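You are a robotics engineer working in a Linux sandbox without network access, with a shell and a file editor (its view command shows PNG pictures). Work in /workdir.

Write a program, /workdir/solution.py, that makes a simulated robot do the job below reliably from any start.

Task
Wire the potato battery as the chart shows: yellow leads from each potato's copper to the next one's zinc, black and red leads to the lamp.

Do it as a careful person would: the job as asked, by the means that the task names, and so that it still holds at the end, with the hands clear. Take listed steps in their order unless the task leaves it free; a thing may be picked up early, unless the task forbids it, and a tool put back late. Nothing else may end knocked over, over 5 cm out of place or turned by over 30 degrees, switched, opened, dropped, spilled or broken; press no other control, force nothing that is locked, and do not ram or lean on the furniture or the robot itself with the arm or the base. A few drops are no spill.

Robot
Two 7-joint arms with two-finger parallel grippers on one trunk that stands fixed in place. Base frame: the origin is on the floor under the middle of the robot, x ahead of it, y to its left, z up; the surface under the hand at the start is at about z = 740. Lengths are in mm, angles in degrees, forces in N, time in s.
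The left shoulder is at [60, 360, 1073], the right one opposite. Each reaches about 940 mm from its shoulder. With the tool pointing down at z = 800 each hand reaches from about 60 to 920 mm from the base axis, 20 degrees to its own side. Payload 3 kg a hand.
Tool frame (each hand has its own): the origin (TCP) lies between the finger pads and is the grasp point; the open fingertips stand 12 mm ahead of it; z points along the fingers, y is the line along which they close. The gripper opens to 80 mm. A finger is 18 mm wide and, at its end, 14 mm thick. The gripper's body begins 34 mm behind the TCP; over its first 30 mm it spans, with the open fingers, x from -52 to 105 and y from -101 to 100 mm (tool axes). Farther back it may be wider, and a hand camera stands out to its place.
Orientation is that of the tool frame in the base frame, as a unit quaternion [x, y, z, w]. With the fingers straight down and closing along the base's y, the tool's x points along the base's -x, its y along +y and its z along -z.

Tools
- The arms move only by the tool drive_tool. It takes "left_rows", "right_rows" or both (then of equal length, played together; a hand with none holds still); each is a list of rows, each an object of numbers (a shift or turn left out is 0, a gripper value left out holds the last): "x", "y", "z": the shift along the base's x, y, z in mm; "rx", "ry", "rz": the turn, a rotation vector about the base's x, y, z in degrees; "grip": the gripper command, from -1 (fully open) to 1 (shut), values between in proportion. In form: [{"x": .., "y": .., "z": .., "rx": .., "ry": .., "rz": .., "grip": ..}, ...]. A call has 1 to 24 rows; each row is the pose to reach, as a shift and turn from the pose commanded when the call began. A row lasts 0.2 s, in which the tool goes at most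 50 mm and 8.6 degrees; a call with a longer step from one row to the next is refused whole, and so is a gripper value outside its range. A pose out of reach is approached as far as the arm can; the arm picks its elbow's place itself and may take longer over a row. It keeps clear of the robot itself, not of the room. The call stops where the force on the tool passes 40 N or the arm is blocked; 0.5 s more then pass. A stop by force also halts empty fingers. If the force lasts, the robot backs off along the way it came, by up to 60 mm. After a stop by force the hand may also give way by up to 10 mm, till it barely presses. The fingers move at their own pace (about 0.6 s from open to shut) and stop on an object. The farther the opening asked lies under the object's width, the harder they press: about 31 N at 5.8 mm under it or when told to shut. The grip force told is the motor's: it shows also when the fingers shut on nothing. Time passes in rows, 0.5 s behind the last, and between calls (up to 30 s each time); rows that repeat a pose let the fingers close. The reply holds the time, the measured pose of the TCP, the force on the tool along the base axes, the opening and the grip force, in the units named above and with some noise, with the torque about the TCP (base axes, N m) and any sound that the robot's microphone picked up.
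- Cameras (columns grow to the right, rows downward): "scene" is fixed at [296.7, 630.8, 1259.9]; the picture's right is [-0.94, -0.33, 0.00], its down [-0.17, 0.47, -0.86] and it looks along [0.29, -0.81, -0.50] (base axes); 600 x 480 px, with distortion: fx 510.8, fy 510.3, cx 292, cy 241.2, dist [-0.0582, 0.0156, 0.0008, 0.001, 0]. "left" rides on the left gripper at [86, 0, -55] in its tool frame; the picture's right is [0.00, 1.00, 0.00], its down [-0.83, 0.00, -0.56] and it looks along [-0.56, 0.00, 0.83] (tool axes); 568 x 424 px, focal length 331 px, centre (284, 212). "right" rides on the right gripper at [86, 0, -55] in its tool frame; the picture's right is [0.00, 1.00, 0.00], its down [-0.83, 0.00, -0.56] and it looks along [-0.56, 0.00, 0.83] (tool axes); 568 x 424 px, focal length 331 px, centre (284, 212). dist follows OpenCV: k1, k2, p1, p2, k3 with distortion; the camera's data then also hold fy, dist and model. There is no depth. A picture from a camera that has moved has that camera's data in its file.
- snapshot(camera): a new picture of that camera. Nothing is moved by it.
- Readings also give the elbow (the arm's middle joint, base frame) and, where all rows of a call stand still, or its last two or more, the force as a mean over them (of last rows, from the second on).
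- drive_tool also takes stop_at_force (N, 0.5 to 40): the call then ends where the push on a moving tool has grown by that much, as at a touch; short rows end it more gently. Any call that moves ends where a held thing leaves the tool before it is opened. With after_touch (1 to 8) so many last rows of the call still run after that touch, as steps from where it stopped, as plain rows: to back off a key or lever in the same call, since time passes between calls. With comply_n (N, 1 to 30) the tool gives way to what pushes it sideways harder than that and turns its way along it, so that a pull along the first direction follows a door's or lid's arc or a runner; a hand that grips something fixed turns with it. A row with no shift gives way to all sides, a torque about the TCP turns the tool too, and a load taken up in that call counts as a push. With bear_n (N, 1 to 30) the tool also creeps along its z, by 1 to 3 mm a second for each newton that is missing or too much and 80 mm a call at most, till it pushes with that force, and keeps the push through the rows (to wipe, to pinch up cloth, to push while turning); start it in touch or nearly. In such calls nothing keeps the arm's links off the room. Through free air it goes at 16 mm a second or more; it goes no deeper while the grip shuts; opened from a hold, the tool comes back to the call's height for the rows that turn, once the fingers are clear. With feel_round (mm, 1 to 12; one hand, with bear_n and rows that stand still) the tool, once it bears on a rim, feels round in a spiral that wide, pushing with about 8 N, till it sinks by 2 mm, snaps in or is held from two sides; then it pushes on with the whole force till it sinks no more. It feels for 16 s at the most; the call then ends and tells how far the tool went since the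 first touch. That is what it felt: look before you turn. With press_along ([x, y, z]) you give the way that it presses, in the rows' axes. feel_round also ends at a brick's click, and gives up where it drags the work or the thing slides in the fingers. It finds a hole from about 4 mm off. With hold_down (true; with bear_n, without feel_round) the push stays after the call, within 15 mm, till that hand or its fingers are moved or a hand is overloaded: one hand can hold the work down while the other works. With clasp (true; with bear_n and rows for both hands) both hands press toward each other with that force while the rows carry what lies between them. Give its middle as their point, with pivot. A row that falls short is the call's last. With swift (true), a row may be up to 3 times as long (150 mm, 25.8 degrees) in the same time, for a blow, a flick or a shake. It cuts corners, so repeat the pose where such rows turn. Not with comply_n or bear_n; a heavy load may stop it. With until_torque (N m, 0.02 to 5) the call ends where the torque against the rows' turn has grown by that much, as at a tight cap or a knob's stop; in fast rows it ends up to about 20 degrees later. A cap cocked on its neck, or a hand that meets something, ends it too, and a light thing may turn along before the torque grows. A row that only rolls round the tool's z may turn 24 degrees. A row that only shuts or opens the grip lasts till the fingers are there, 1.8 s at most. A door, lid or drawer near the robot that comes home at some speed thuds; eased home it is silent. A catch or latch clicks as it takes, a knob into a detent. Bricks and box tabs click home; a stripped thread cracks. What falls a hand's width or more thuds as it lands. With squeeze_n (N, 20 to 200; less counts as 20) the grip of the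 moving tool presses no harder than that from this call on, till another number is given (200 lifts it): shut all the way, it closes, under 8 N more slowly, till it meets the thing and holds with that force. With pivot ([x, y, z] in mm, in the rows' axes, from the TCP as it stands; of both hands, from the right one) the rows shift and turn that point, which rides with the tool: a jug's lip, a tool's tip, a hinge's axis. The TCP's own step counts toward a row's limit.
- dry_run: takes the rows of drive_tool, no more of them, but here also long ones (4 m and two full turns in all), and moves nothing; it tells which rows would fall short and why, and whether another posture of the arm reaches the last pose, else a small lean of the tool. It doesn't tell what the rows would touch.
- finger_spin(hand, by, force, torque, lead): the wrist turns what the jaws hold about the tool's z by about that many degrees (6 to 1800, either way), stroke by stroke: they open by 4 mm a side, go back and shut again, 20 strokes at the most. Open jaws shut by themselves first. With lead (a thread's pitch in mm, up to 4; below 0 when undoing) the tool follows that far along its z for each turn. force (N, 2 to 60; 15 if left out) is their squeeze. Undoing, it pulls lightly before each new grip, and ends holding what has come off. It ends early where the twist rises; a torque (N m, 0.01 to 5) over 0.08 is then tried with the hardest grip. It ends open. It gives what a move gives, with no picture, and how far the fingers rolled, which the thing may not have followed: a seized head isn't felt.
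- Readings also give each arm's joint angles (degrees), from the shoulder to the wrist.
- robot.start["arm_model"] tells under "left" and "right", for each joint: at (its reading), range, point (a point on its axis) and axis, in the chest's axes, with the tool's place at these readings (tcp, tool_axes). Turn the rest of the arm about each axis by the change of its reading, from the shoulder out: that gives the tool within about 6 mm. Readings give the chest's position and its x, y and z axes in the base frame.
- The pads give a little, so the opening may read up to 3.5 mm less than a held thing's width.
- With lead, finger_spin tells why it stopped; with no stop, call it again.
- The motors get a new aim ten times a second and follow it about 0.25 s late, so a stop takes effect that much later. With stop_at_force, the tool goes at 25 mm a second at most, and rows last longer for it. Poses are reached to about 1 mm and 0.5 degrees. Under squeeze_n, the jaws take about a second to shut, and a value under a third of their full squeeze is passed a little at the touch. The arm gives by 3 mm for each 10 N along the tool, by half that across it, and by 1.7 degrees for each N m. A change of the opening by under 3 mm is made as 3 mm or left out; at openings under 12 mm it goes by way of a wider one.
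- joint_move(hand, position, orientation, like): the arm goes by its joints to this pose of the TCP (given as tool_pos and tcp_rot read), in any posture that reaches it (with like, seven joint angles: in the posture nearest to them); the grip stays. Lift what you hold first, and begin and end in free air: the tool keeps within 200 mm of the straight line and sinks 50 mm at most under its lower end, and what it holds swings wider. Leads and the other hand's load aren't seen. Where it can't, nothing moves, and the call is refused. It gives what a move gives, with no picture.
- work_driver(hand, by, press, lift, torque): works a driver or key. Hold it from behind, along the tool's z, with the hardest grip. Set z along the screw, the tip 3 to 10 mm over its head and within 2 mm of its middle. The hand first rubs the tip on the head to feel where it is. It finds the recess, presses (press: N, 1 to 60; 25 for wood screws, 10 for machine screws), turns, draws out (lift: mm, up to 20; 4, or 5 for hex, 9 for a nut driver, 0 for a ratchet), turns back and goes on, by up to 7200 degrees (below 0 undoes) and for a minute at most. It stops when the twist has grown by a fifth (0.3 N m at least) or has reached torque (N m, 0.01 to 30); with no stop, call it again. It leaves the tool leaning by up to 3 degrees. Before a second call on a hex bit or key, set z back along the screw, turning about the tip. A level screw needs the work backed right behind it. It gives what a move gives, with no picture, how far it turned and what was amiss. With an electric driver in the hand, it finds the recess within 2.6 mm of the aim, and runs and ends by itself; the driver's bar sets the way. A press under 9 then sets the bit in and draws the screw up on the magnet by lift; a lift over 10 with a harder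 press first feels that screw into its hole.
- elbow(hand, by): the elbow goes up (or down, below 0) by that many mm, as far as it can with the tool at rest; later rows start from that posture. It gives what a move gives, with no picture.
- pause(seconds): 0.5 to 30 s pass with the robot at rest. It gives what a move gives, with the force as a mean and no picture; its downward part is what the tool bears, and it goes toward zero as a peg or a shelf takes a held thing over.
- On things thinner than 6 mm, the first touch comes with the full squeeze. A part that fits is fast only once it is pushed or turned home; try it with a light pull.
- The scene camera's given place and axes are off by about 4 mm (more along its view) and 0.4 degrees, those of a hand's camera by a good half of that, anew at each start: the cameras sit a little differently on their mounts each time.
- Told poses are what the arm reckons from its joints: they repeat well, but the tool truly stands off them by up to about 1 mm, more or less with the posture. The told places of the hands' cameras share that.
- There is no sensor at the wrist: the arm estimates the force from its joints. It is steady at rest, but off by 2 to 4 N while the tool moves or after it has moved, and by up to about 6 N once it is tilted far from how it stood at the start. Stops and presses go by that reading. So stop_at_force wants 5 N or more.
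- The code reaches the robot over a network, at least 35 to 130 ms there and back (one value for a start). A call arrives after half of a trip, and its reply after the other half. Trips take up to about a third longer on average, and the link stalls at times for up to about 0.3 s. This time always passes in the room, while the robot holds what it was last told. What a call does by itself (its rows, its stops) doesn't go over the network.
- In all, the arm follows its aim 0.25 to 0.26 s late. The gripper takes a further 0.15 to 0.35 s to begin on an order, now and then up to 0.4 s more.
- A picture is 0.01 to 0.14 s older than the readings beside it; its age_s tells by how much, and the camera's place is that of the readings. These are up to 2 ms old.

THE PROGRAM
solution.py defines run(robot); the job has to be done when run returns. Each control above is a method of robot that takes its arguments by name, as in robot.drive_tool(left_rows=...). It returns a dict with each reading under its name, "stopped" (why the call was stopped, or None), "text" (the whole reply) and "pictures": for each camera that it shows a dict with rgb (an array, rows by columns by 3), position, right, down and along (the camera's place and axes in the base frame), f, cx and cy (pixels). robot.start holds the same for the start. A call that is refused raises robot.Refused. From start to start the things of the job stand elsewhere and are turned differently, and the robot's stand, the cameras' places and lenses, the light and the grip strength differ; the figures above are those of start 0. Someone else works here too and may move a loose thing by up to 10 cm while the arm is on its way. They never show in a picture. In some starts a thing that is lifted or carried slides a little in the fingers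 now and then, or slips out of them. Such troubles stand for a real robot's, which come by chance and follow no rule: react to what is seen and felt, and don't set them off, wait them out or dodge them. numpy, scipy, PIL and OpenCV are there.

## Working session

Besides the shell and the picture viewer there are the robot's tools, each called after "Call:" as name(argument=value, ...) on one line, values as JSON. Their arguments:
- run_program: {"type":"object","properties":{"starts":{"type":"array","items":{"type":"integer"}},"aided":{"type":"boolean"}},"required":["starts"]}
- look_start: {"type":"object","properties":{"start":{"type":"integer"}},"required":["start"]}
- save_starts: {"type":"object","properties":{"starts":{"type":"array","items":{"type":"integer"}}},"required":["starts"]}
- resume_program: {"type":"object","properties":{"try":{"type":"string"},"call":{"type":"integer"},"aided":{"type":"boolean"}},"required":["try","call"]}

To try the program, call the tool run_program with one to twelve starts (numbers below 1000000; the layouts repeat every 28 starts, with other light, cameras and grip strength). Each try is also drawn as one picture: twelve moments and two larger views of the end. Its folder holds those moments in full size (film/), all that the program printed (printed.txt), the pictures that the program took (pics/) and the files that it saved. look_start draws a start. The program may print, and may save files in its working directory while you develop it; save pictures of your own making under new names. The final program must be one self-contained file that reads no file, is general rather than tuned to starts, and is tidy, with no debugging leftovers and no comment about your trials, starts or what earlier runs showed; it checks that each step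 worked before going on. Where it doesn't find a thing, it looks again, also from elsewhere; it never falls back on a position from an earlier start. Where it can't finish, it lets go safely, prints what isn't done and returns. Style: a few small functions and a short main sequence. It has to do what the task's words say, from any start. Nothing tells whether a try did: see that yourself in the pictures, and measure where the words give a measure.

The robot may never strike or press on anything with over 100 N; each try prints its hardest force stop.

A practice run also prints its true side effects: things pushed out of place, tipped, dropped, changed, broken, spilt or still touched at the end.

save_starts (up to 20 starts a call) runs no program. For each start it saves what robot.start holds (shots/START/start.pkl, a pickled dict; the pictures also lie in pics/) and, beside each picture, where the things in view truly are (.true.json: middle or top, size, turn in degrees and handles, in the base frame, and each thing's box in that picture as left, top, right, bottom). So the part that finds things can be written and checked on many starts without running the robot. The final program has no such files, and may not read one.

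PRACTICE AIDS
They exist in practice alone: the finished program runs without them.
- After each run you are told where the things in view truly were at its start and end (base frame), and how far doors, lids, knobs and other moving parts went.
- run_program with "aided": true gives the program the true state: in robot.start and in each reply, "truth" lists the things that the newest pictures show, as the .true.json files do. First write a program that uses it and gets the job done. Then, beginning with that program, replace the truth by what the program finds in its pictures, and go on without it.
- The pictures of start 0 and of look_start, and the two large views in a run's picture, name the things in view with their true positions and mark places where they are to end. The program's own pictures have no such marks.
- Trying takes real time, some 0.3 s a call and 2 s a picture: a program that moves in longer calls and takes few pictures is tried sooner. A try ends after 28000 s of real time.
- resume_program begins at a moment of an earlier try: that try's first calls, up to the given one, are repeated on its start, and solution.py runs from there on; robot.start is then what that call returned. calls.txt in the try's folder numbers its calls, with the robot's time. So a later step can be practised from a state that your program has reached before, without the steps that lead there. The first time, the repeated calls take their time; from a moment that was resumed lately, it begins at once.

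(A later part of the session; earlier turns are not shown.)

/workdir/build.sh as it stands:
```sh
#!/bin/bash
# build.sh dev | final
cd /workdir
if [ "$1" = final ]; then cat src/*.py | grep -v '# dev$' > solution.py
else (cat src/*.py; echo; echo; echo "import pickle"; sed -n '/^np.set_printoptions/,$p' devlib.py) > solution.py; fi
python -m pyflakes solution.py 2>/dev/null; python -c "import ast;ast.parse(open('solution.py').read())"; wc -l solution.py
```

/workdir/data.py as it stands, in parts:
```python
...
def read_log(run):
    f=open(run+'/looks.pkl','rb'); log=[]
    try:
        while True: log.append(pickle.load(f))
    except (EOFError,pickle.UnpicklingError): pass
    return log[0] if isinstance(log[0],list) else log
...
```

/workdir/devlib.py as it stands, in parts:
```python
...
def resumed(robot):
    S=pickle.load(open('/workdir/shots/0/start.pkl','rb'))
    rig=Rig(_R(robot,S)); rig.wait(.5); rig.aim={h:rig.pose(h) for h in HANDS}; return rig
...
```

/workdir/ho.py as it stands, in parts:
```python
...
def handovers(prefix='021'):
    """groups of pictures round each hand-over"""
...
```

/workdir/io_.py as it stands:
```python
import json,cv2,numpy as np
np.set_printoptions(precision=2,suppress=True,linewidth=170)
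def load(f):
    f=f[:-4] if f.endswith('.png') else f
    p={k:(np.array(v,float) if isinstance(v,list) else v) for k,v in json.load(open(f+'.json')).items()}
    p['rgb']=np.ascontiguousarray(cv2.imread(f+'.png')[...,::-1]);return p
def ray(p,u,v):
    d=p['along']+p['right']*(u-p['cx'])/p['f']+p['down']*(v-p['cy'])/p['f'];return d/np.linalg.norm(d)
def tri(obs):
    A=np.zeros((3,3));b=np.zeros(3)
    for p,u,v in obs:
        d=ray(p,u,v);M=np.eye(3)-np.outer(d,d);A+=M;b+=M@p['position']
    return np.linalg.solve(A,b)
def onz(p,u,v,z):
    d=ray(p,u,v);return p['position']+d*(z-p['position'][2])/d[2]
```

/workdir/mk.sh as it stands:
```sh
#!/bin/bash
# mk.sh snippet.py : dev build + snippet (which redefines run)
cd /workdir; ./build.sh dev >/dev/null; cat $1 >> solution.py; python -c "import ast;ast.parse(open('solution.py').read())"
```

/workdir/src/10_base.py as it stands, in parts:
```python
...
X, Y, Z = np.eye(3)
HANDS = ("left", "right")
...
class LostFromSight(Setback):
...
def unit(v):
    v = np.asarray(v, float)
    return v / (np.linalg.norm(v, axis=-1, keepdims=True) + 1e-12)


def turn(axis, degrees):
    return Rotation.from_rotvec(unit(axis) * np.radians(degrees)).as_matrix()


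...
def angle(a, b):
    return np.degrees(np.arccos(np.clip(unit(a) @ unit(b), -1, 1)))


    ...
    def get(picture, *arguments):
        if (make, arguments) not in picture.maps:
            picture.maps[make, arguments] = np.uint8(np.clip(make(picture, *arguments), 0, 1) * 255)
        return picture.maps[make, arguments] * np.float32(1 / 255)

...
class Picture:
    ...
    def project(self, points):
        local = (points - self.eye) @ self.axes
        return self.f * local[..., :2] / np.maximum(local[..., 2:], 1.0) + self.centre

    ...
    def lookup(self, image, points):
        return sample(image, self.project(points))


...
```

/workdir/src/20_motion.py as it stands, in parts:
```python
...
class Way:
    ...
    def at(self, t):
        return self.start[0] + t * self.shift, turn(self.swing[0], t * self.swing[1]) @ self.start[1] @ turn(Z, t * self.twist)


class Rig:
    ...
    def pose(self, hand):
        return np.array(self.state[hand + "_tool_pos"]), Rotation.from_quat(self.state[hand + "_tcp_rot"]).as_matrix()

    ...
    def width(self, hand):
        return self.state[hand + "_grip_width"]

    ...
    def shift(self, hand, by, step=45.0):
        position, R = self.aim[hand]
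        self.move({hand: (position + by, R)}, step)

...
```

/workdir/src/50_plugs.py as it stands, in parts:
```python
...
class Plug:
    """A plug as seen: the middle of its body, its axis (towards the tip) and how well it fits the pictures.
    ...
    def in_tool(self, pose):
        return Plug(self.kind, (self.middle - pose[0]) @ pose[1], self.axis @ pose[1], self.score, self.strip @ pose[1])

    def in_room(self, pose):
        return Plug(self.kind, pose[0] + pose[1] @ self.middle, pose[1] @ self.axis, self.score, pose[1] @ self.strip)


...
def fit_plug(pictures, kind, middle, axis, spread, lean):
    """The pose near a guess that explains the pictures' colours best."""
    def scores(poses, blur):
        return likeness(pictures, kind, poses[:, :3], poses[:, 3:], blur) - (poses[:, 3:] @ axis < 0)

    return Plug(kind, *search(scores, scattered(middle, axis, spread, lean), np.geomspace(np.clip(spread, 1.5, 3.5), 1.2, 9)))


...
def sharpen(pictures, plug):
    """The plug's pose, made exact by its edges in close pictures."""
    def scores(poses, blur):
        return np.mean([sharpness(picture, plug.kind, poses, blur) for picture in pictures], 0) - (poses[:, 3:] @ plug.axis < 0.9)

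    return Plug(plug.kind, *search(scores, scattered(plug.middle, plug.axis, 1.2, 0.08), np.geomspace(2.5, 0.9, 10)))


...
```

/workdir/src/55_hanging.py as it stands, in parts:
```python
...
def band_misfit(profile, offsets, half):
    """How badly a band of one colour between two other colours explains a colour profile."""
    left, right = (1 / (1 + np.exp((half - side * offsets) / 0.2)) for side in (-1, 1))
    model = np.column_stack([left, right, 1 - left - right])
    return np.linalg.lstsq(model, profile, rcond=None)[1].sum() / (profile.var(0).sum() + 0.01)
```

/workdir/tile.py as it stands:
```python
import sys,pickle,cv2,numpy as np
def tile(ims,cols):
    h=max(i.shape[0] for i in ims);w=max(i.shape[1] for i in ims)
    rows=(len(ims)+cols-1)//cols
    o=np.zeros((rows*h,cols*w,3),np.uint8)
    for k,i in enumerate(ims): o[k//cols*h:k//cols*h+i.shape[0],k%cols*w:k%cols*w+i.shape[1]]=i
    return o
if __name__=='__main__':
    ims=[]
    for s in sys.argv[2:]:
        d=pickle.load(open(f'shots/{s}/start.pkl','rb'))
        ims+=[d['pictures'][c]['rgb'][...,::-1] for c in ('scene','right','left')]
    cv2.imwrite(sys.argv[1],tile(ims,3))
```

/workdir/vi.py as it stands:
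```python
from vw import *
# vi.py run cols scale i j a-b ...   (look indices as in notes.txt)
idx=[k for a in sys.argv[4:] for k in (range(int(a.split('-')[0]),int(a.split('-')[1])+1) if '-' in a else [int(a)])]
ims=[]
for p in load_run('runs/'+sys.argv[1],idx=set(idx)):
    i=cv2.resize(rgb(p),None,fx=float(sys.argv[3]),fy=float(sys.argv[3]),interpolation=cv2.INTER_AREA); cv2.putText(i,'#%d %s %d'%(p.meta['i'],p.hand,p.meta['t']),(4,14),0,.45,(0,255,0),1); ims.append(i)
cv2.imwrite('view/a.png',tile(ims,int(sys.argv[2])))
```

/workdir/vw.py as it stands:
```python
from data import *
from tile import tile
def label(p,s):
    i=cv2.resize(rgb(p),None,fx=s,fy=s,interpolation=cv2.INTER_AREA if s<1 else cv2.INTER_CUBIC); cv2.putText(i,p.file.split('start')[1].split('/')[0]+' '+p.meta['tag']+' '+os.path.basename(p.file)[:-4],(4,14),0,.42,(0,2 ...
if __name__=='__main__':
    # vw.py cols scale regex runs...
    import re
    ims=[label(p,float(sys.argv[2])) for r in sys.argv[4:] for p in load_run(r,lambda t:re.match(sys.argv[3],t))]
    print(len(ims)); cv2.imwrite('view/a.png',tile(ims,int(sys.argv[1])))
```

View /workdir/view/a.png

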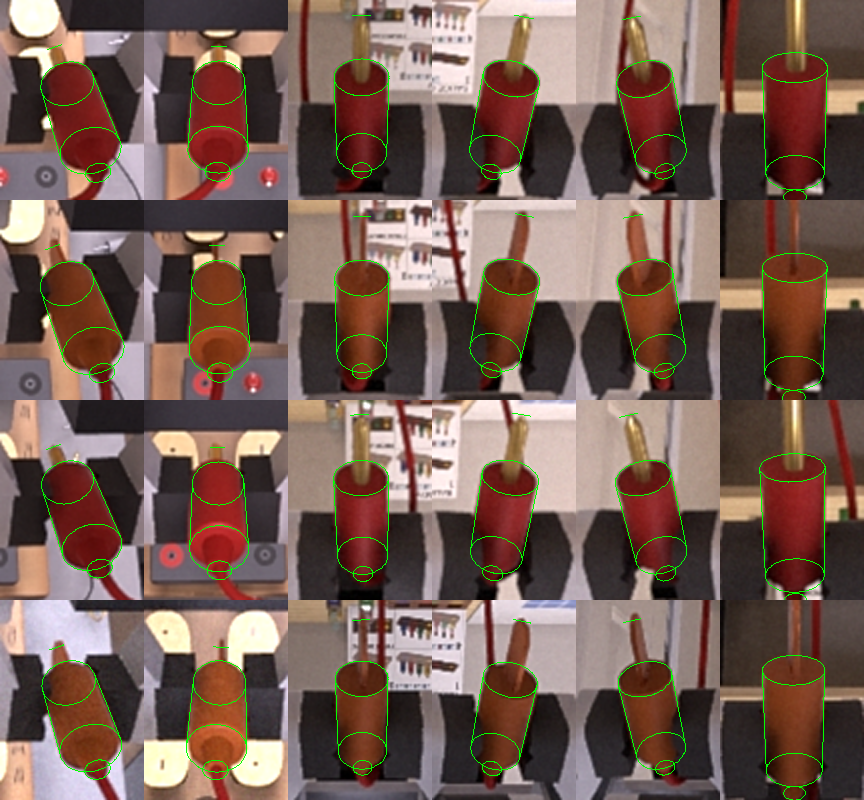

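```bash
cd /workdir && cat > t21.py <<'E'
from data import *
# changes of the true in-hand pose while a hand keeps holding
for r in sorted(glob.glob('runs/%s_start*'%sys.argv[1])):
    log=read_log(r); out=[]; n=0
    for h in HANDS:
        last=None; width=80
        for i,m in enumerate(log):
            pos,R=m['poses'][h]
            if m['hand']==h: width=m['width']
            if m.get('mark') and m['mark'][1]==h and m['mark'][0] in('after','before'): width=12
            if not 9<width<14: last=None; continue
            T=[t for t in m['truth'] or [] if 'plug' in t['name'] and np.linalg.norm(t['centre']-pos)<26]
            if not T: continue
            c=(T[0]['centre']-pos)@R; k=2 if c[2]>abs(c[0]) and c[2]>8 else 0; tl=T[0]['tilt']-angle(R[:,k],-Z); n+=1
            if last and last[3]==k and (np.linalg.norm(c-last[0])>2 or abs(tl-last[1])>4): out.append('%s#%d-%d %s %s %d'%(h[0],last[2],i,'ax' if k else 'side',(c-last[0]).round(),tl-last[1]))
            last=(c,tl,i,k)
    print(r[9:],n,*out,sep='; ')
E
python t21.py 02[01]
```

```text
start0; 153; l#65-66 ax [-1.  0.  0.] 4; l#417-418 ax [-0.  0.  0.] 14; l#431-432 ax [1. 0. 0.] -10; l#436-437 ax [-0.  0. -0.] 4; l#529-530 ax [ 0. -0. -0.] 10; l#536-537 ax [ 0. -1.  0.] -10; r#159-160 ax [ 0. -0.  0.] -6; r#163-164 ax [ 1.  0. -1.] 6; r#165-166 ax [ 0. -0.  0.] -9
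start20; 157; l#235-236 ax [-0. -1. -0.] -4; l#242-243 ax [ 1. -0. -3.] 0
start1; 210
start10; 73; l#85-86 ax [ 0. -1.  3.] -2
start11; 44
start12; 0
start2; 90; l#72-73 ax [3. 1. 1.] 3; l#80-81 ax [-1. -1.  0.] -7; l#96-97 ax [-0.  2.  1.] -1
start3; 86; l#142-143 side [-2. -2. -0.] 0
start4; 0
start5; 88; r#97-98 ax [ 1. -1. -1.] 0; r#162-163 ax [ 0.  0. -0.] -4
start6; 67
start7; 68; r#131-132 side [ 2. -1.  0.] 0
start8; 68; l#91-92 ax [-2. -1. -1.] 0; l#134-135 ax [-1. -2. -1.] 1; l#149-150 ax [-2. -1. -1.] 0; l#150-151 ax [2. 2. 1.] 0
start9; 39
```

```bash
cd /workdir && awk '$1>=239&&$1<=360 || $1>=858' runs/021_start5/notes.txt | grep -v stands | cut -c1-140; python vi.py 021_start5 4 0.6 54 56 57 58 83 85 86 102 218 220 221 236 237 238 240 241
```

```text
 239 #82 GRASP yellow right ['left', 'right'] copper [-114 -427 -41] 1.5
 293 #88 hang zinc 0.69 [9 26 -335] 45
 298 #91 near zinc 0.76 0.66 [-0.43 0.29 -0.85] [0 0 0] 
 326 #96 prior err[3.7 0.5 -3.3] tilt 50/63
 341 #101 hold right 12.6 0.54 [-2.9 -1.42 6.4] [0.26 0.96] 
 358 #104 hang copper 0.9 [13 8 -292] 25 copper 0.64 [0 7 -156] 18
 358 #104 SETBACK no plug hangs clear of the rest
 858 #217 GRASP yellow right ['left', 'right'] copper [-86 -358 -41] 1.5
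 915 #223 hang zinc 0.95 [20 -19 -328] 26
 921 #226 near zinc 0.86 0.59 [0.41 0.13 -0.9] [0 0 0] err[-1 -0.6 -0.7] tilt 25/26
 948 #231 prior 
 965 #236 hold right 11.9 0.58 [-0.21 -1.8 7.6] [0.04 1] 
 981 #239 hang
 986 #242 hang
 986 #242 SETBACK no plug was seen hanging
1032 #244 END 2 3
```

View /workdir/view/a.png

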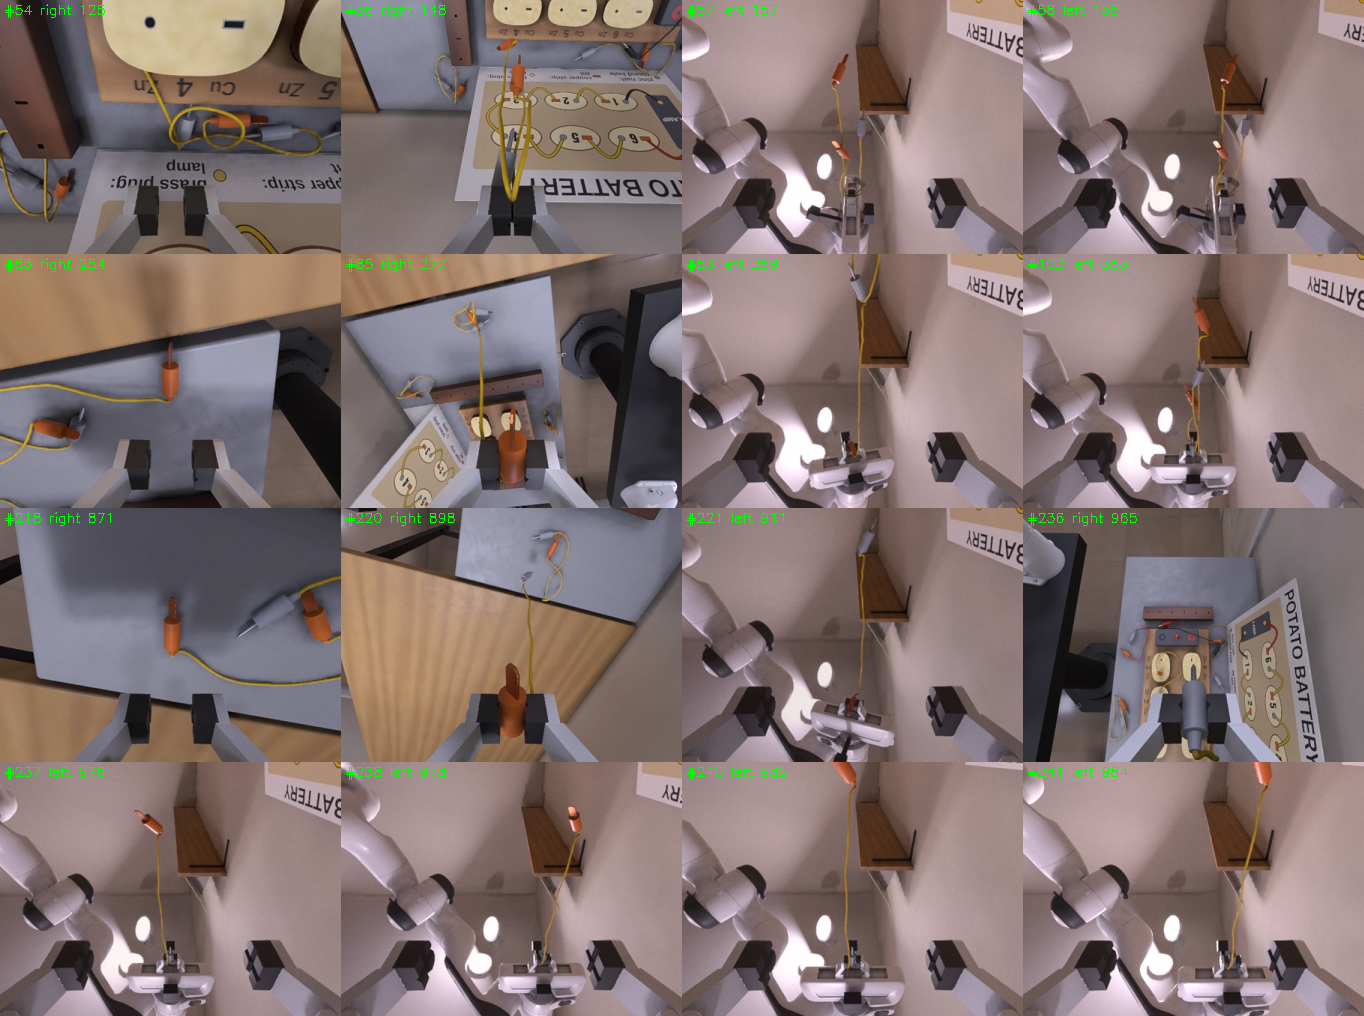

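```bash
cd /workdir && ls runs/021_start6/film; tail -12 runs/021_start6/calls.txt | tr '\n' ';'; python - <<'E'
import cv2,glob,sys
sys.path.insert(0,'/workdir')
from tile import tile
f=sorted(glob.glob('/workdir/runs/021_start6/film/*'))
cv2.imwrite('/workdir/view/a.png',tile([cv2.resize(cv2.imread(x),(600,480)) for x in f[-4:]],2))
E
```

```text
00_0s.png
01_25s.png
02_64s.png
03_89s.png
04_138s.png
05_183s.png
06_254s.png
07_315s.png
08_390s.png
09_488s.png
10_676s.png
11_776s.png
574 754.8 s drive_tool;575 756.1 s drive_tool;576 757.1 s drive_tool;577 758.2 s drive_tool;578 761.0 s drive_tool;579 764.8 s drive_tool;580 766.7 s drive_tool;581 768.1 s drive_tool;582 769.8 s drive_tool;583 771.7 s drive_tool;584 774.4 s drive_tool;585 776.2 s drive_tool;
```

View /workdir/view/a.png

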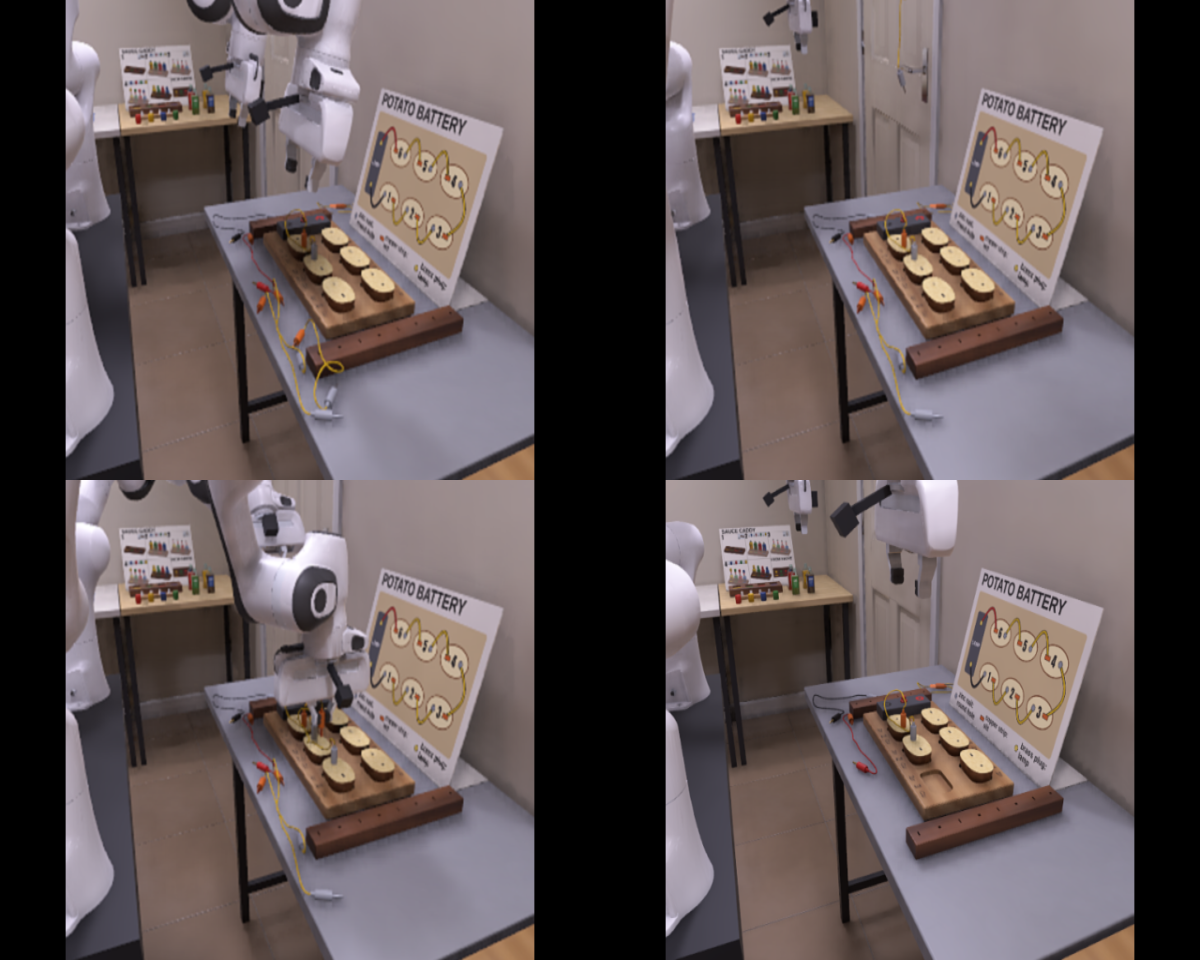

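```bash
cd /workdir && cat > d1.py <<'E'

def run(robot):
    rig=resumed(robot); h='right'; ims=[]
    def snap():
        ims.append(cv2.resize(robot.snapshot(camera='scene')['pictures']['scene']['rgb'],(500,400))); ims.append(cv2.resize(robot.snapshot(camera=h)['pictures'][h]['rgb'],(500,400))); print(rig.pose(h)[0],rig.width(h))
    snap(); rig.shift(h,70*Z); snap(); rig.shift(h,100*Z); snap()
    cv2.imwrite('/workdir/view/a.png',np.vstack([np.hstack(ims[::2]),np.hstack(ims[1::2])])[...,::-1])
E
./mk.sh d1.py
```

```text
(no output)
```

Call:
resume_program(try="021_start6", call=575)

```text
start 6: the program ran to its end; ended at 761 s after 9 calls; force stops 0; side effects: pb lead yellow20 a is still touched; pb lead yellow20 is still touched; picture: runs/024_start6/film.png
truly, at the start (base frame, mm): black lead middle [466.0, 142.0, 745.0]; black lamp plug middle [442.0, 46.0, 746.0], turned -48.0 degrees; zinc nail plug middle [579.0, 119.0, 746.0], turned 49.0 degrees; red lead middle [467.0, -71.0, 743.0]; red lamp plug middle [442.0, -179.0, 746.0], turned -150.0 degrees; copper strip plug middle [480.0, 26.0, 746.0], turned -6.0 degrees; yellow lead middle [780.0, 117.0, 745.0]; copper strip plug middle [785.0, 122.0, 746.0], turned 66.0 degrees; zinc nail plug middle [821.0, 81.0, 746.0], turned -32.0 degrees; yellow lead middle [468.0, -438.0, 764.0]; copper strip plug middle [457.0, -361.0, 746.0], turned -45.0 degrees; zinc nail plug middle [461.0, -498.0, 746.0], turned 134.0 degrees; yellow lead middle [427.0, -362.0, 745.0]; copper strip plug middle [423.0, -241.0, 746.0], turned 145.0 degrees; zinc nail plug middle [437.0, -529.0, 746.0], turned -144.0 degrees; yellow lead middle [445.0, -322.0, 754.0]
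truly, at the end (base frame, mm): black lead middle [466.0, 142.0, 745.0]; black lamp plug middle [442.0, 46.0, 746.0], turned -48.0 degrees; zinc nail plug middle [579.0, 119.0, 746.0], turned 49.0 degrees; red lead middle [467.0, -71.0, 743.0]; red lamp plug middle [442.0, -179.0, 746.0], turned -150.0 degrees; copper strip plug middle [480.0, 26.0, 746.0], turned -6.0 degrees; yellow lead middle [780.0, 117.0, 745.0]; copper strip plug middle [785.0, 122.0, 746.0], turned 66.0 degrees; zinc nail plug middle [821.0, 81.0, 746.0], turned -32.0 degrees; yellow lead middle [548.0, -238.0, 909.0]; copper strip plug middle [536.0, -240.0, 969.0], turned 57.0 degrees; zinc nail plug middle [560.0, -300.0, 796.0], turned 152.0 degrees; yellow lead middle [427.0, -362.0, 745.0]; copper strip plug middle [423.0, -241.0, 746.0], turned 145.0 degrees; zinc nail plug middle [437.0, -529.0, 746.0], turned -144.0 degrees; yellow lead middle [445.0, -322.0, 754.0]
[ 556.5 -243.5  831.2] 29.8
[ 556.3 -243.5  900.8] 29.8
[ 555.9 -243.7 1001.2] 29.8
```

View /workdir/view/a.png

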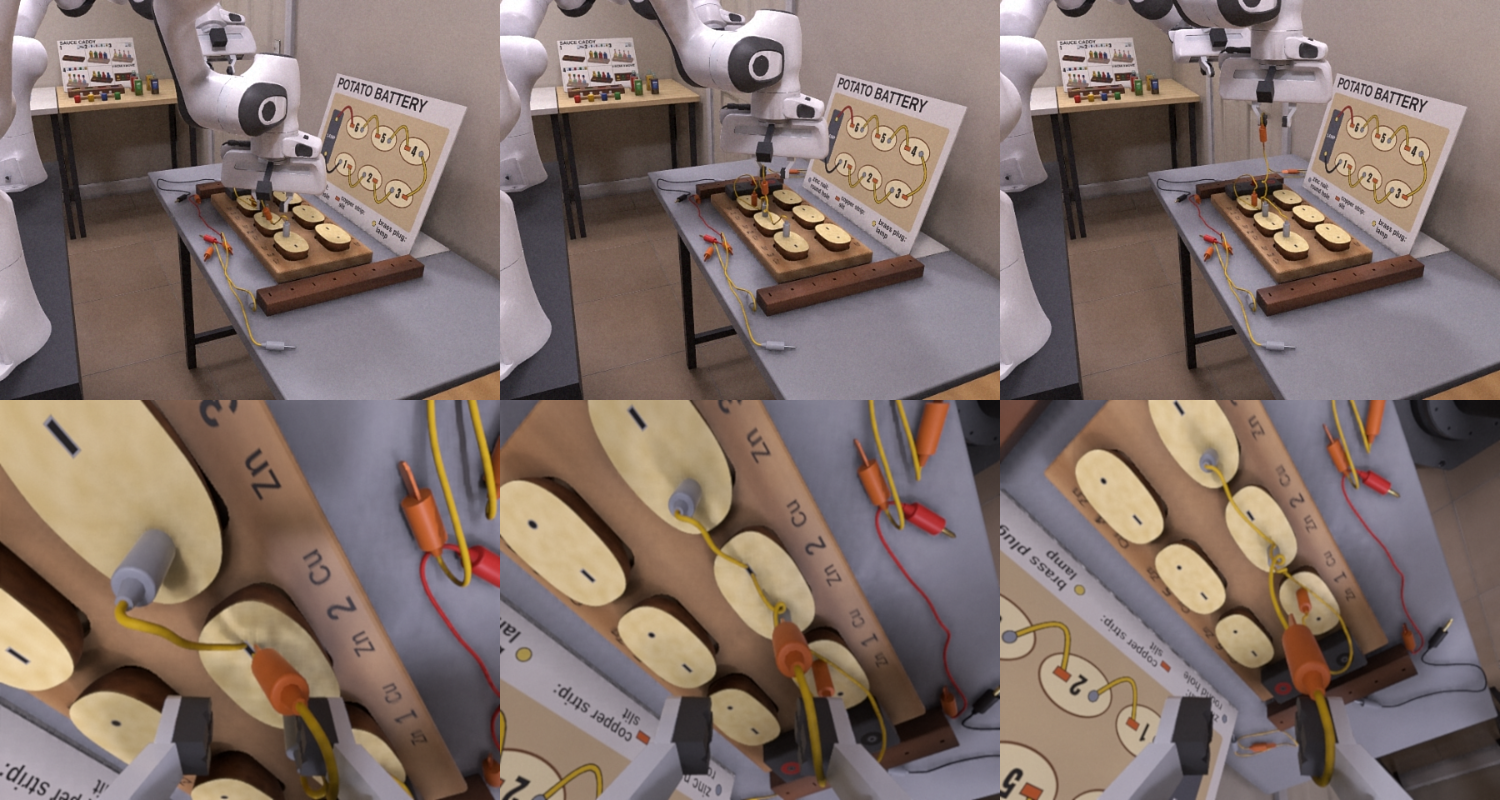

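```bash
cd /workdir; cat > t22.py <<'E'
from ho import *
def deg(v): return round((np.degrees(np.arctan2(v[1],v[0]))+90)%180-90)
def strip2(views,plug):
    first=unit(X-plug.axis*plug.axis[0]); rolls=np.arange(-90,90,2); options=np.array([turn(plug.axis,r)@first for r in rolls]); offsets=np.arange(-7,7.1,.2); M=[]
    for p,pose in views:
        q=plug.in_room(pose); across=unit(np.cross(q.axis,q.middle-p.eye))
        prof=p.lookup(p.log,q.at(13+np.arange(7.,13.5))[:,None]+offsets[:,None]*across).mean(0); facing=np.abs(options@pose[1].T@across)
        halves=3.6*facing+.6*np.sqrt(1-facing**2); M.append([min(band_misfit(prof,offsets-s,h) for s in np.arange(-1,1.1,.25)) for h in halves])
    return rolls,np.array(M)
ims=[];H=[]
for h in handovers():
    if h['kind']!='copper': continue
    hand=h['hand']; gp=h['giver'].pose
    rp=h['after'][0].meta['poses'][hand]; n=Plug(h['kind'],np.array([0,0,9.]),Z); g=n.in_room(rp); a=sharpen(h['after'],fit_plug(h['after'],g.kind,g.middle,g.axis,3.,.15)).in_tool(rp)
    V=[(p,p.meta['poses'][hand]) for p in h['after']+h['own']]; rolls,M=strip2(V,a)
    t=[t for t in h['ts'] if t['tilt']<12]; tru=deg(turn(Z,t[0]['yaw'])@X@t[0]['R']) if t else None
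    print(h['name'],tru,'after3',rolls[M[:3].sum(0).argmin()],'after4',rolls[M[:4].sum(0).argmin()],'all',rolls[M.sum(0).argmin()],'each',[abs(rolls[m.argmin()]) for m in M[[0,3,4,5]]],M.min(1).round(2))
    for p,pose in V[:6]:
        u,v=p.project(a.in_room(pose).at(20)).astype(int); ims.append(cv2.resize(rgb(p)[v-26:v+26,u-16:u+16],None,fx=3,fy=3,interpolation=cv2.INTER_CUBIC))
cv2.imwrite('view/a.png',tile(ims,18))
E
python t22.py
```

```text
1#138 -4 after3 -2 after4 -40 all -2 each [np.int64(0), np.int64(34), np.int64(0), np.int64(0)] [39.5   0.9  37.97 24.02 19.39  0.82  5.38]
10#67 8 after3 6 after4 6 all 8 each [np.int64(2), np.int64(30), np.int64(14), np.int64(50)] [56.77 31.73  8.1  38.77  6.03 15.75 18.67]
11#92 None after3 -4 after4 -2 all -2 each [np.int64(4), np.int64(0), np.int64(12), np.int64(2)] [25.82  1.8   7.72 25.07 28.26  4.  ]
11#163 33 after3 32 after4 32 all 34 each [np.int64(32), np.int64(32), np.int64(34), np.int64(34)] [0.72 1.17 3.47 0.35 1.55 8.9 ]
12#86 None after3 44 after4 46 all -2 each [np.int64(4), np.int64(80), np.int64(2), np.int64(0)] [21.9  22.23  5.86 34.97  5.   22.51]
2#64 -12 after3 -20 after4 -18 all -16 each [np.int64(24), np.int64(0), np.int64(8), np.int64(80)] [15.67  4.82 28.48 24.59 10.91  7.34 17.69]
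2#153 -6 after3 -8 after4 -12 all -4 each [np.int64(2), np.int64(62), np.int64(30), np.int64(24)] [25.08 20.61  5.31 26.57 26.17 14.78  1.11]
3#94 -15 after3 -16 after4 -14 all -16 each [np.int64(58), np.int64(4), np.int64(12), np.int64(14)] [32.69  2.54  0.36 49.72  4.45 10.38 12.32]
4#67 None after3 -4 after4 -4 all -2 each [np.int64(34), np.int64(36), np.int64(0), np.int64(2)] [22.24  8.5   0.66 29.33  4.54  3.24]
5#167 4 after3 2 after4 0 all 0 each [np.int64(0), np.int64(0), np.int64(6), np.int64(0)] [ 2.65  1.31  1.03 11.68 31.34  1.88  2.97]
6#64 None after3 4 after4 2 all 2 each [np.int64(2), np.int64(0), np.int64(6), np.int64(2)] [0.98 0.67 1.01 1.54 7.25 3.79 0.83]
6#160 -1 after3 0 after4 0 all 0 each [np.int64(0), np.int64(0), np.int64(0), np.int64(4)] [14.1   8.22  1.5   1.52 19.9  10.14 26.21]
7#67 1 after3 2 after4 2 all 0 each [np.int64(52), np.int64(80), np.int64(0), np.int64(0)] [45.91  1.73  6.17 47.81  6.59  2.55]
8#83 -24 after3 -32 after4 -28 all -28 each [np.int64(32), np.int64(24), np.int64(28), np.int64(32)] [ 7.14 15.91  4.58  3.26  5.01 11.59]
9#87 -5 after3 -4 after4 -2 all -2 each [np.int64(2), np.int64(34), np.int64(8), np.int64(0)] [22.17 10.14  0.3  40.15 38.42  3.22]
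```

View /workdir/view/a.png

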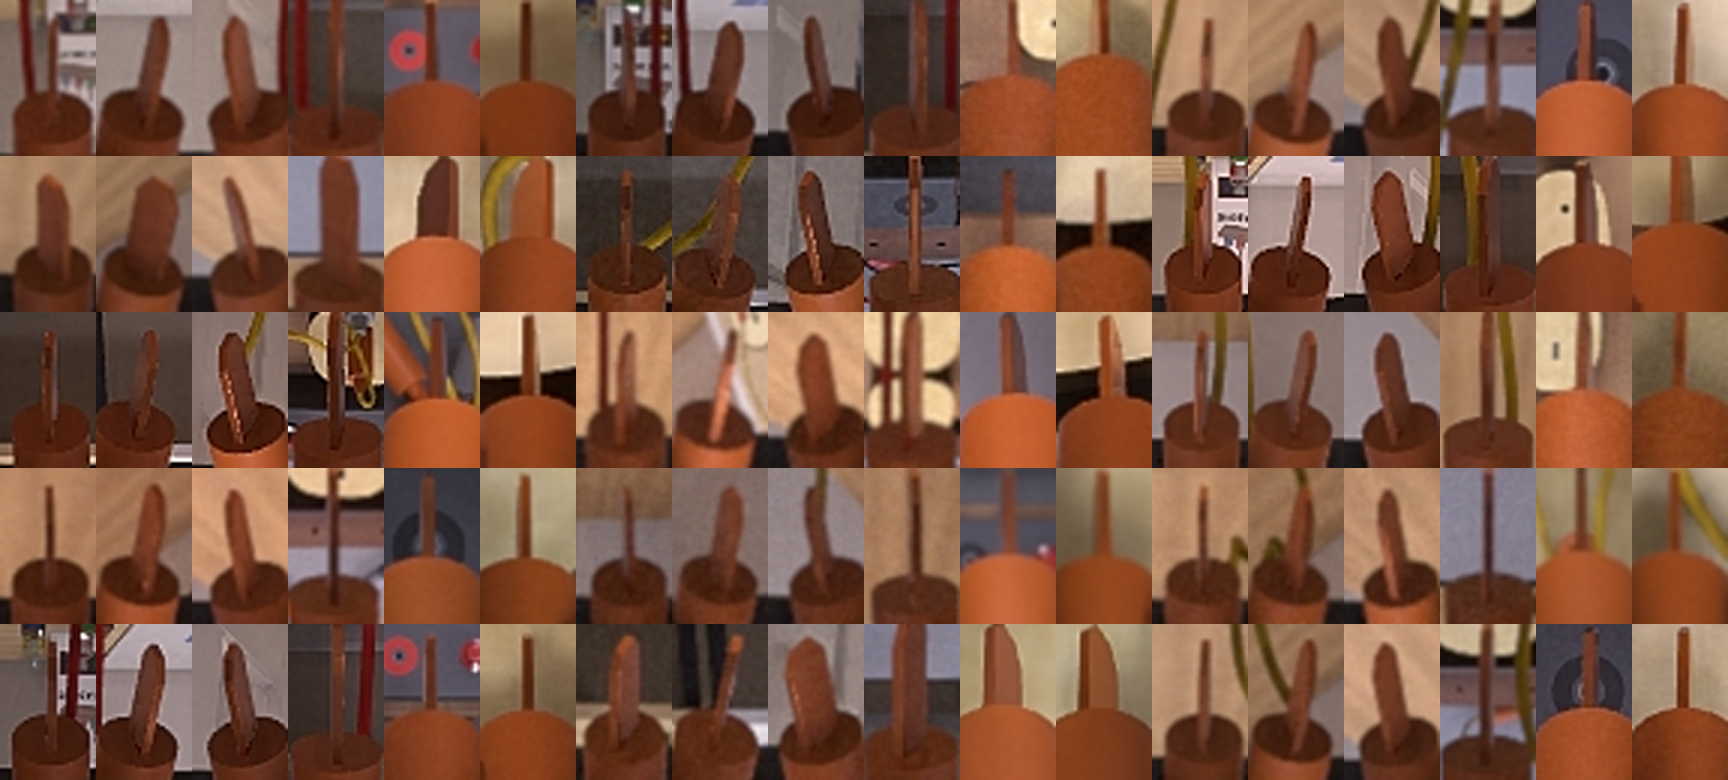

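```bash
cd /workdir && ls && wc -l src/*.py && cat build.sh mk.sh
```

```text
__pycache__
build.sh
d1.py
data.py
dev.py
devlib.py
held.pkl
ho.py
io_.py
kin.py
m1.py
mk.sh
mkheld.py
mon.sh
ortho.py
pics
recal.py
runs
shots
sm.py
solution.py
src
start0
t1.py
t10.py
t11.py
t12.py
t13.py
t14.py
t15.py
t16.py
t17.py
t18.py
t19.py
t2.py
t20.py
t21.py
t22.py
t3.py
t4.py
t5.py
t6.py
t7.py
t8.py
t9.py
t_cal.py
t_cal2.py
tile.py
tl.py
truth.py
vi.py
view
vr.py
vw.py
  177 src/10_base.py
  147 src/20_motion.py
  183 src/30_board.py
   80 src/40_cords.py
  172 src/50_plugs.py
   47 src/55_hanging.py
   94 src/60_layout.py
  121 src/70_grasp.py
  134 src/75_take.py
  186 src/80_pass.py
  122 src/85_insert.py
  153 src/95_main.py
 1616 total
#!/bin/bash
# build.sh dev | final
cd /workdir
if [ "$1" = final ]; then cat src/*.py | grep -v '# dev$' > solution.py
else (cat src/*.py; echo; echo; echo "import pickle"; sed -n '/^np.set_printoptions/,$p' devlib.py) > solution.py; fi
python -m pyflakes solution.py 2>/dev/null; python -c "import ast;ast.parse(open('solution.py').read())"; wc -l solution.py
#!/bin/bash
# mk.sh snippet.py : dev build + snippet (which redefines run)
cd /workdir; ./build.sh dev >/dev/null; cat $1 >> solution.py; python -c "import ast;ast.parse(open('solution.py').read())"
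```

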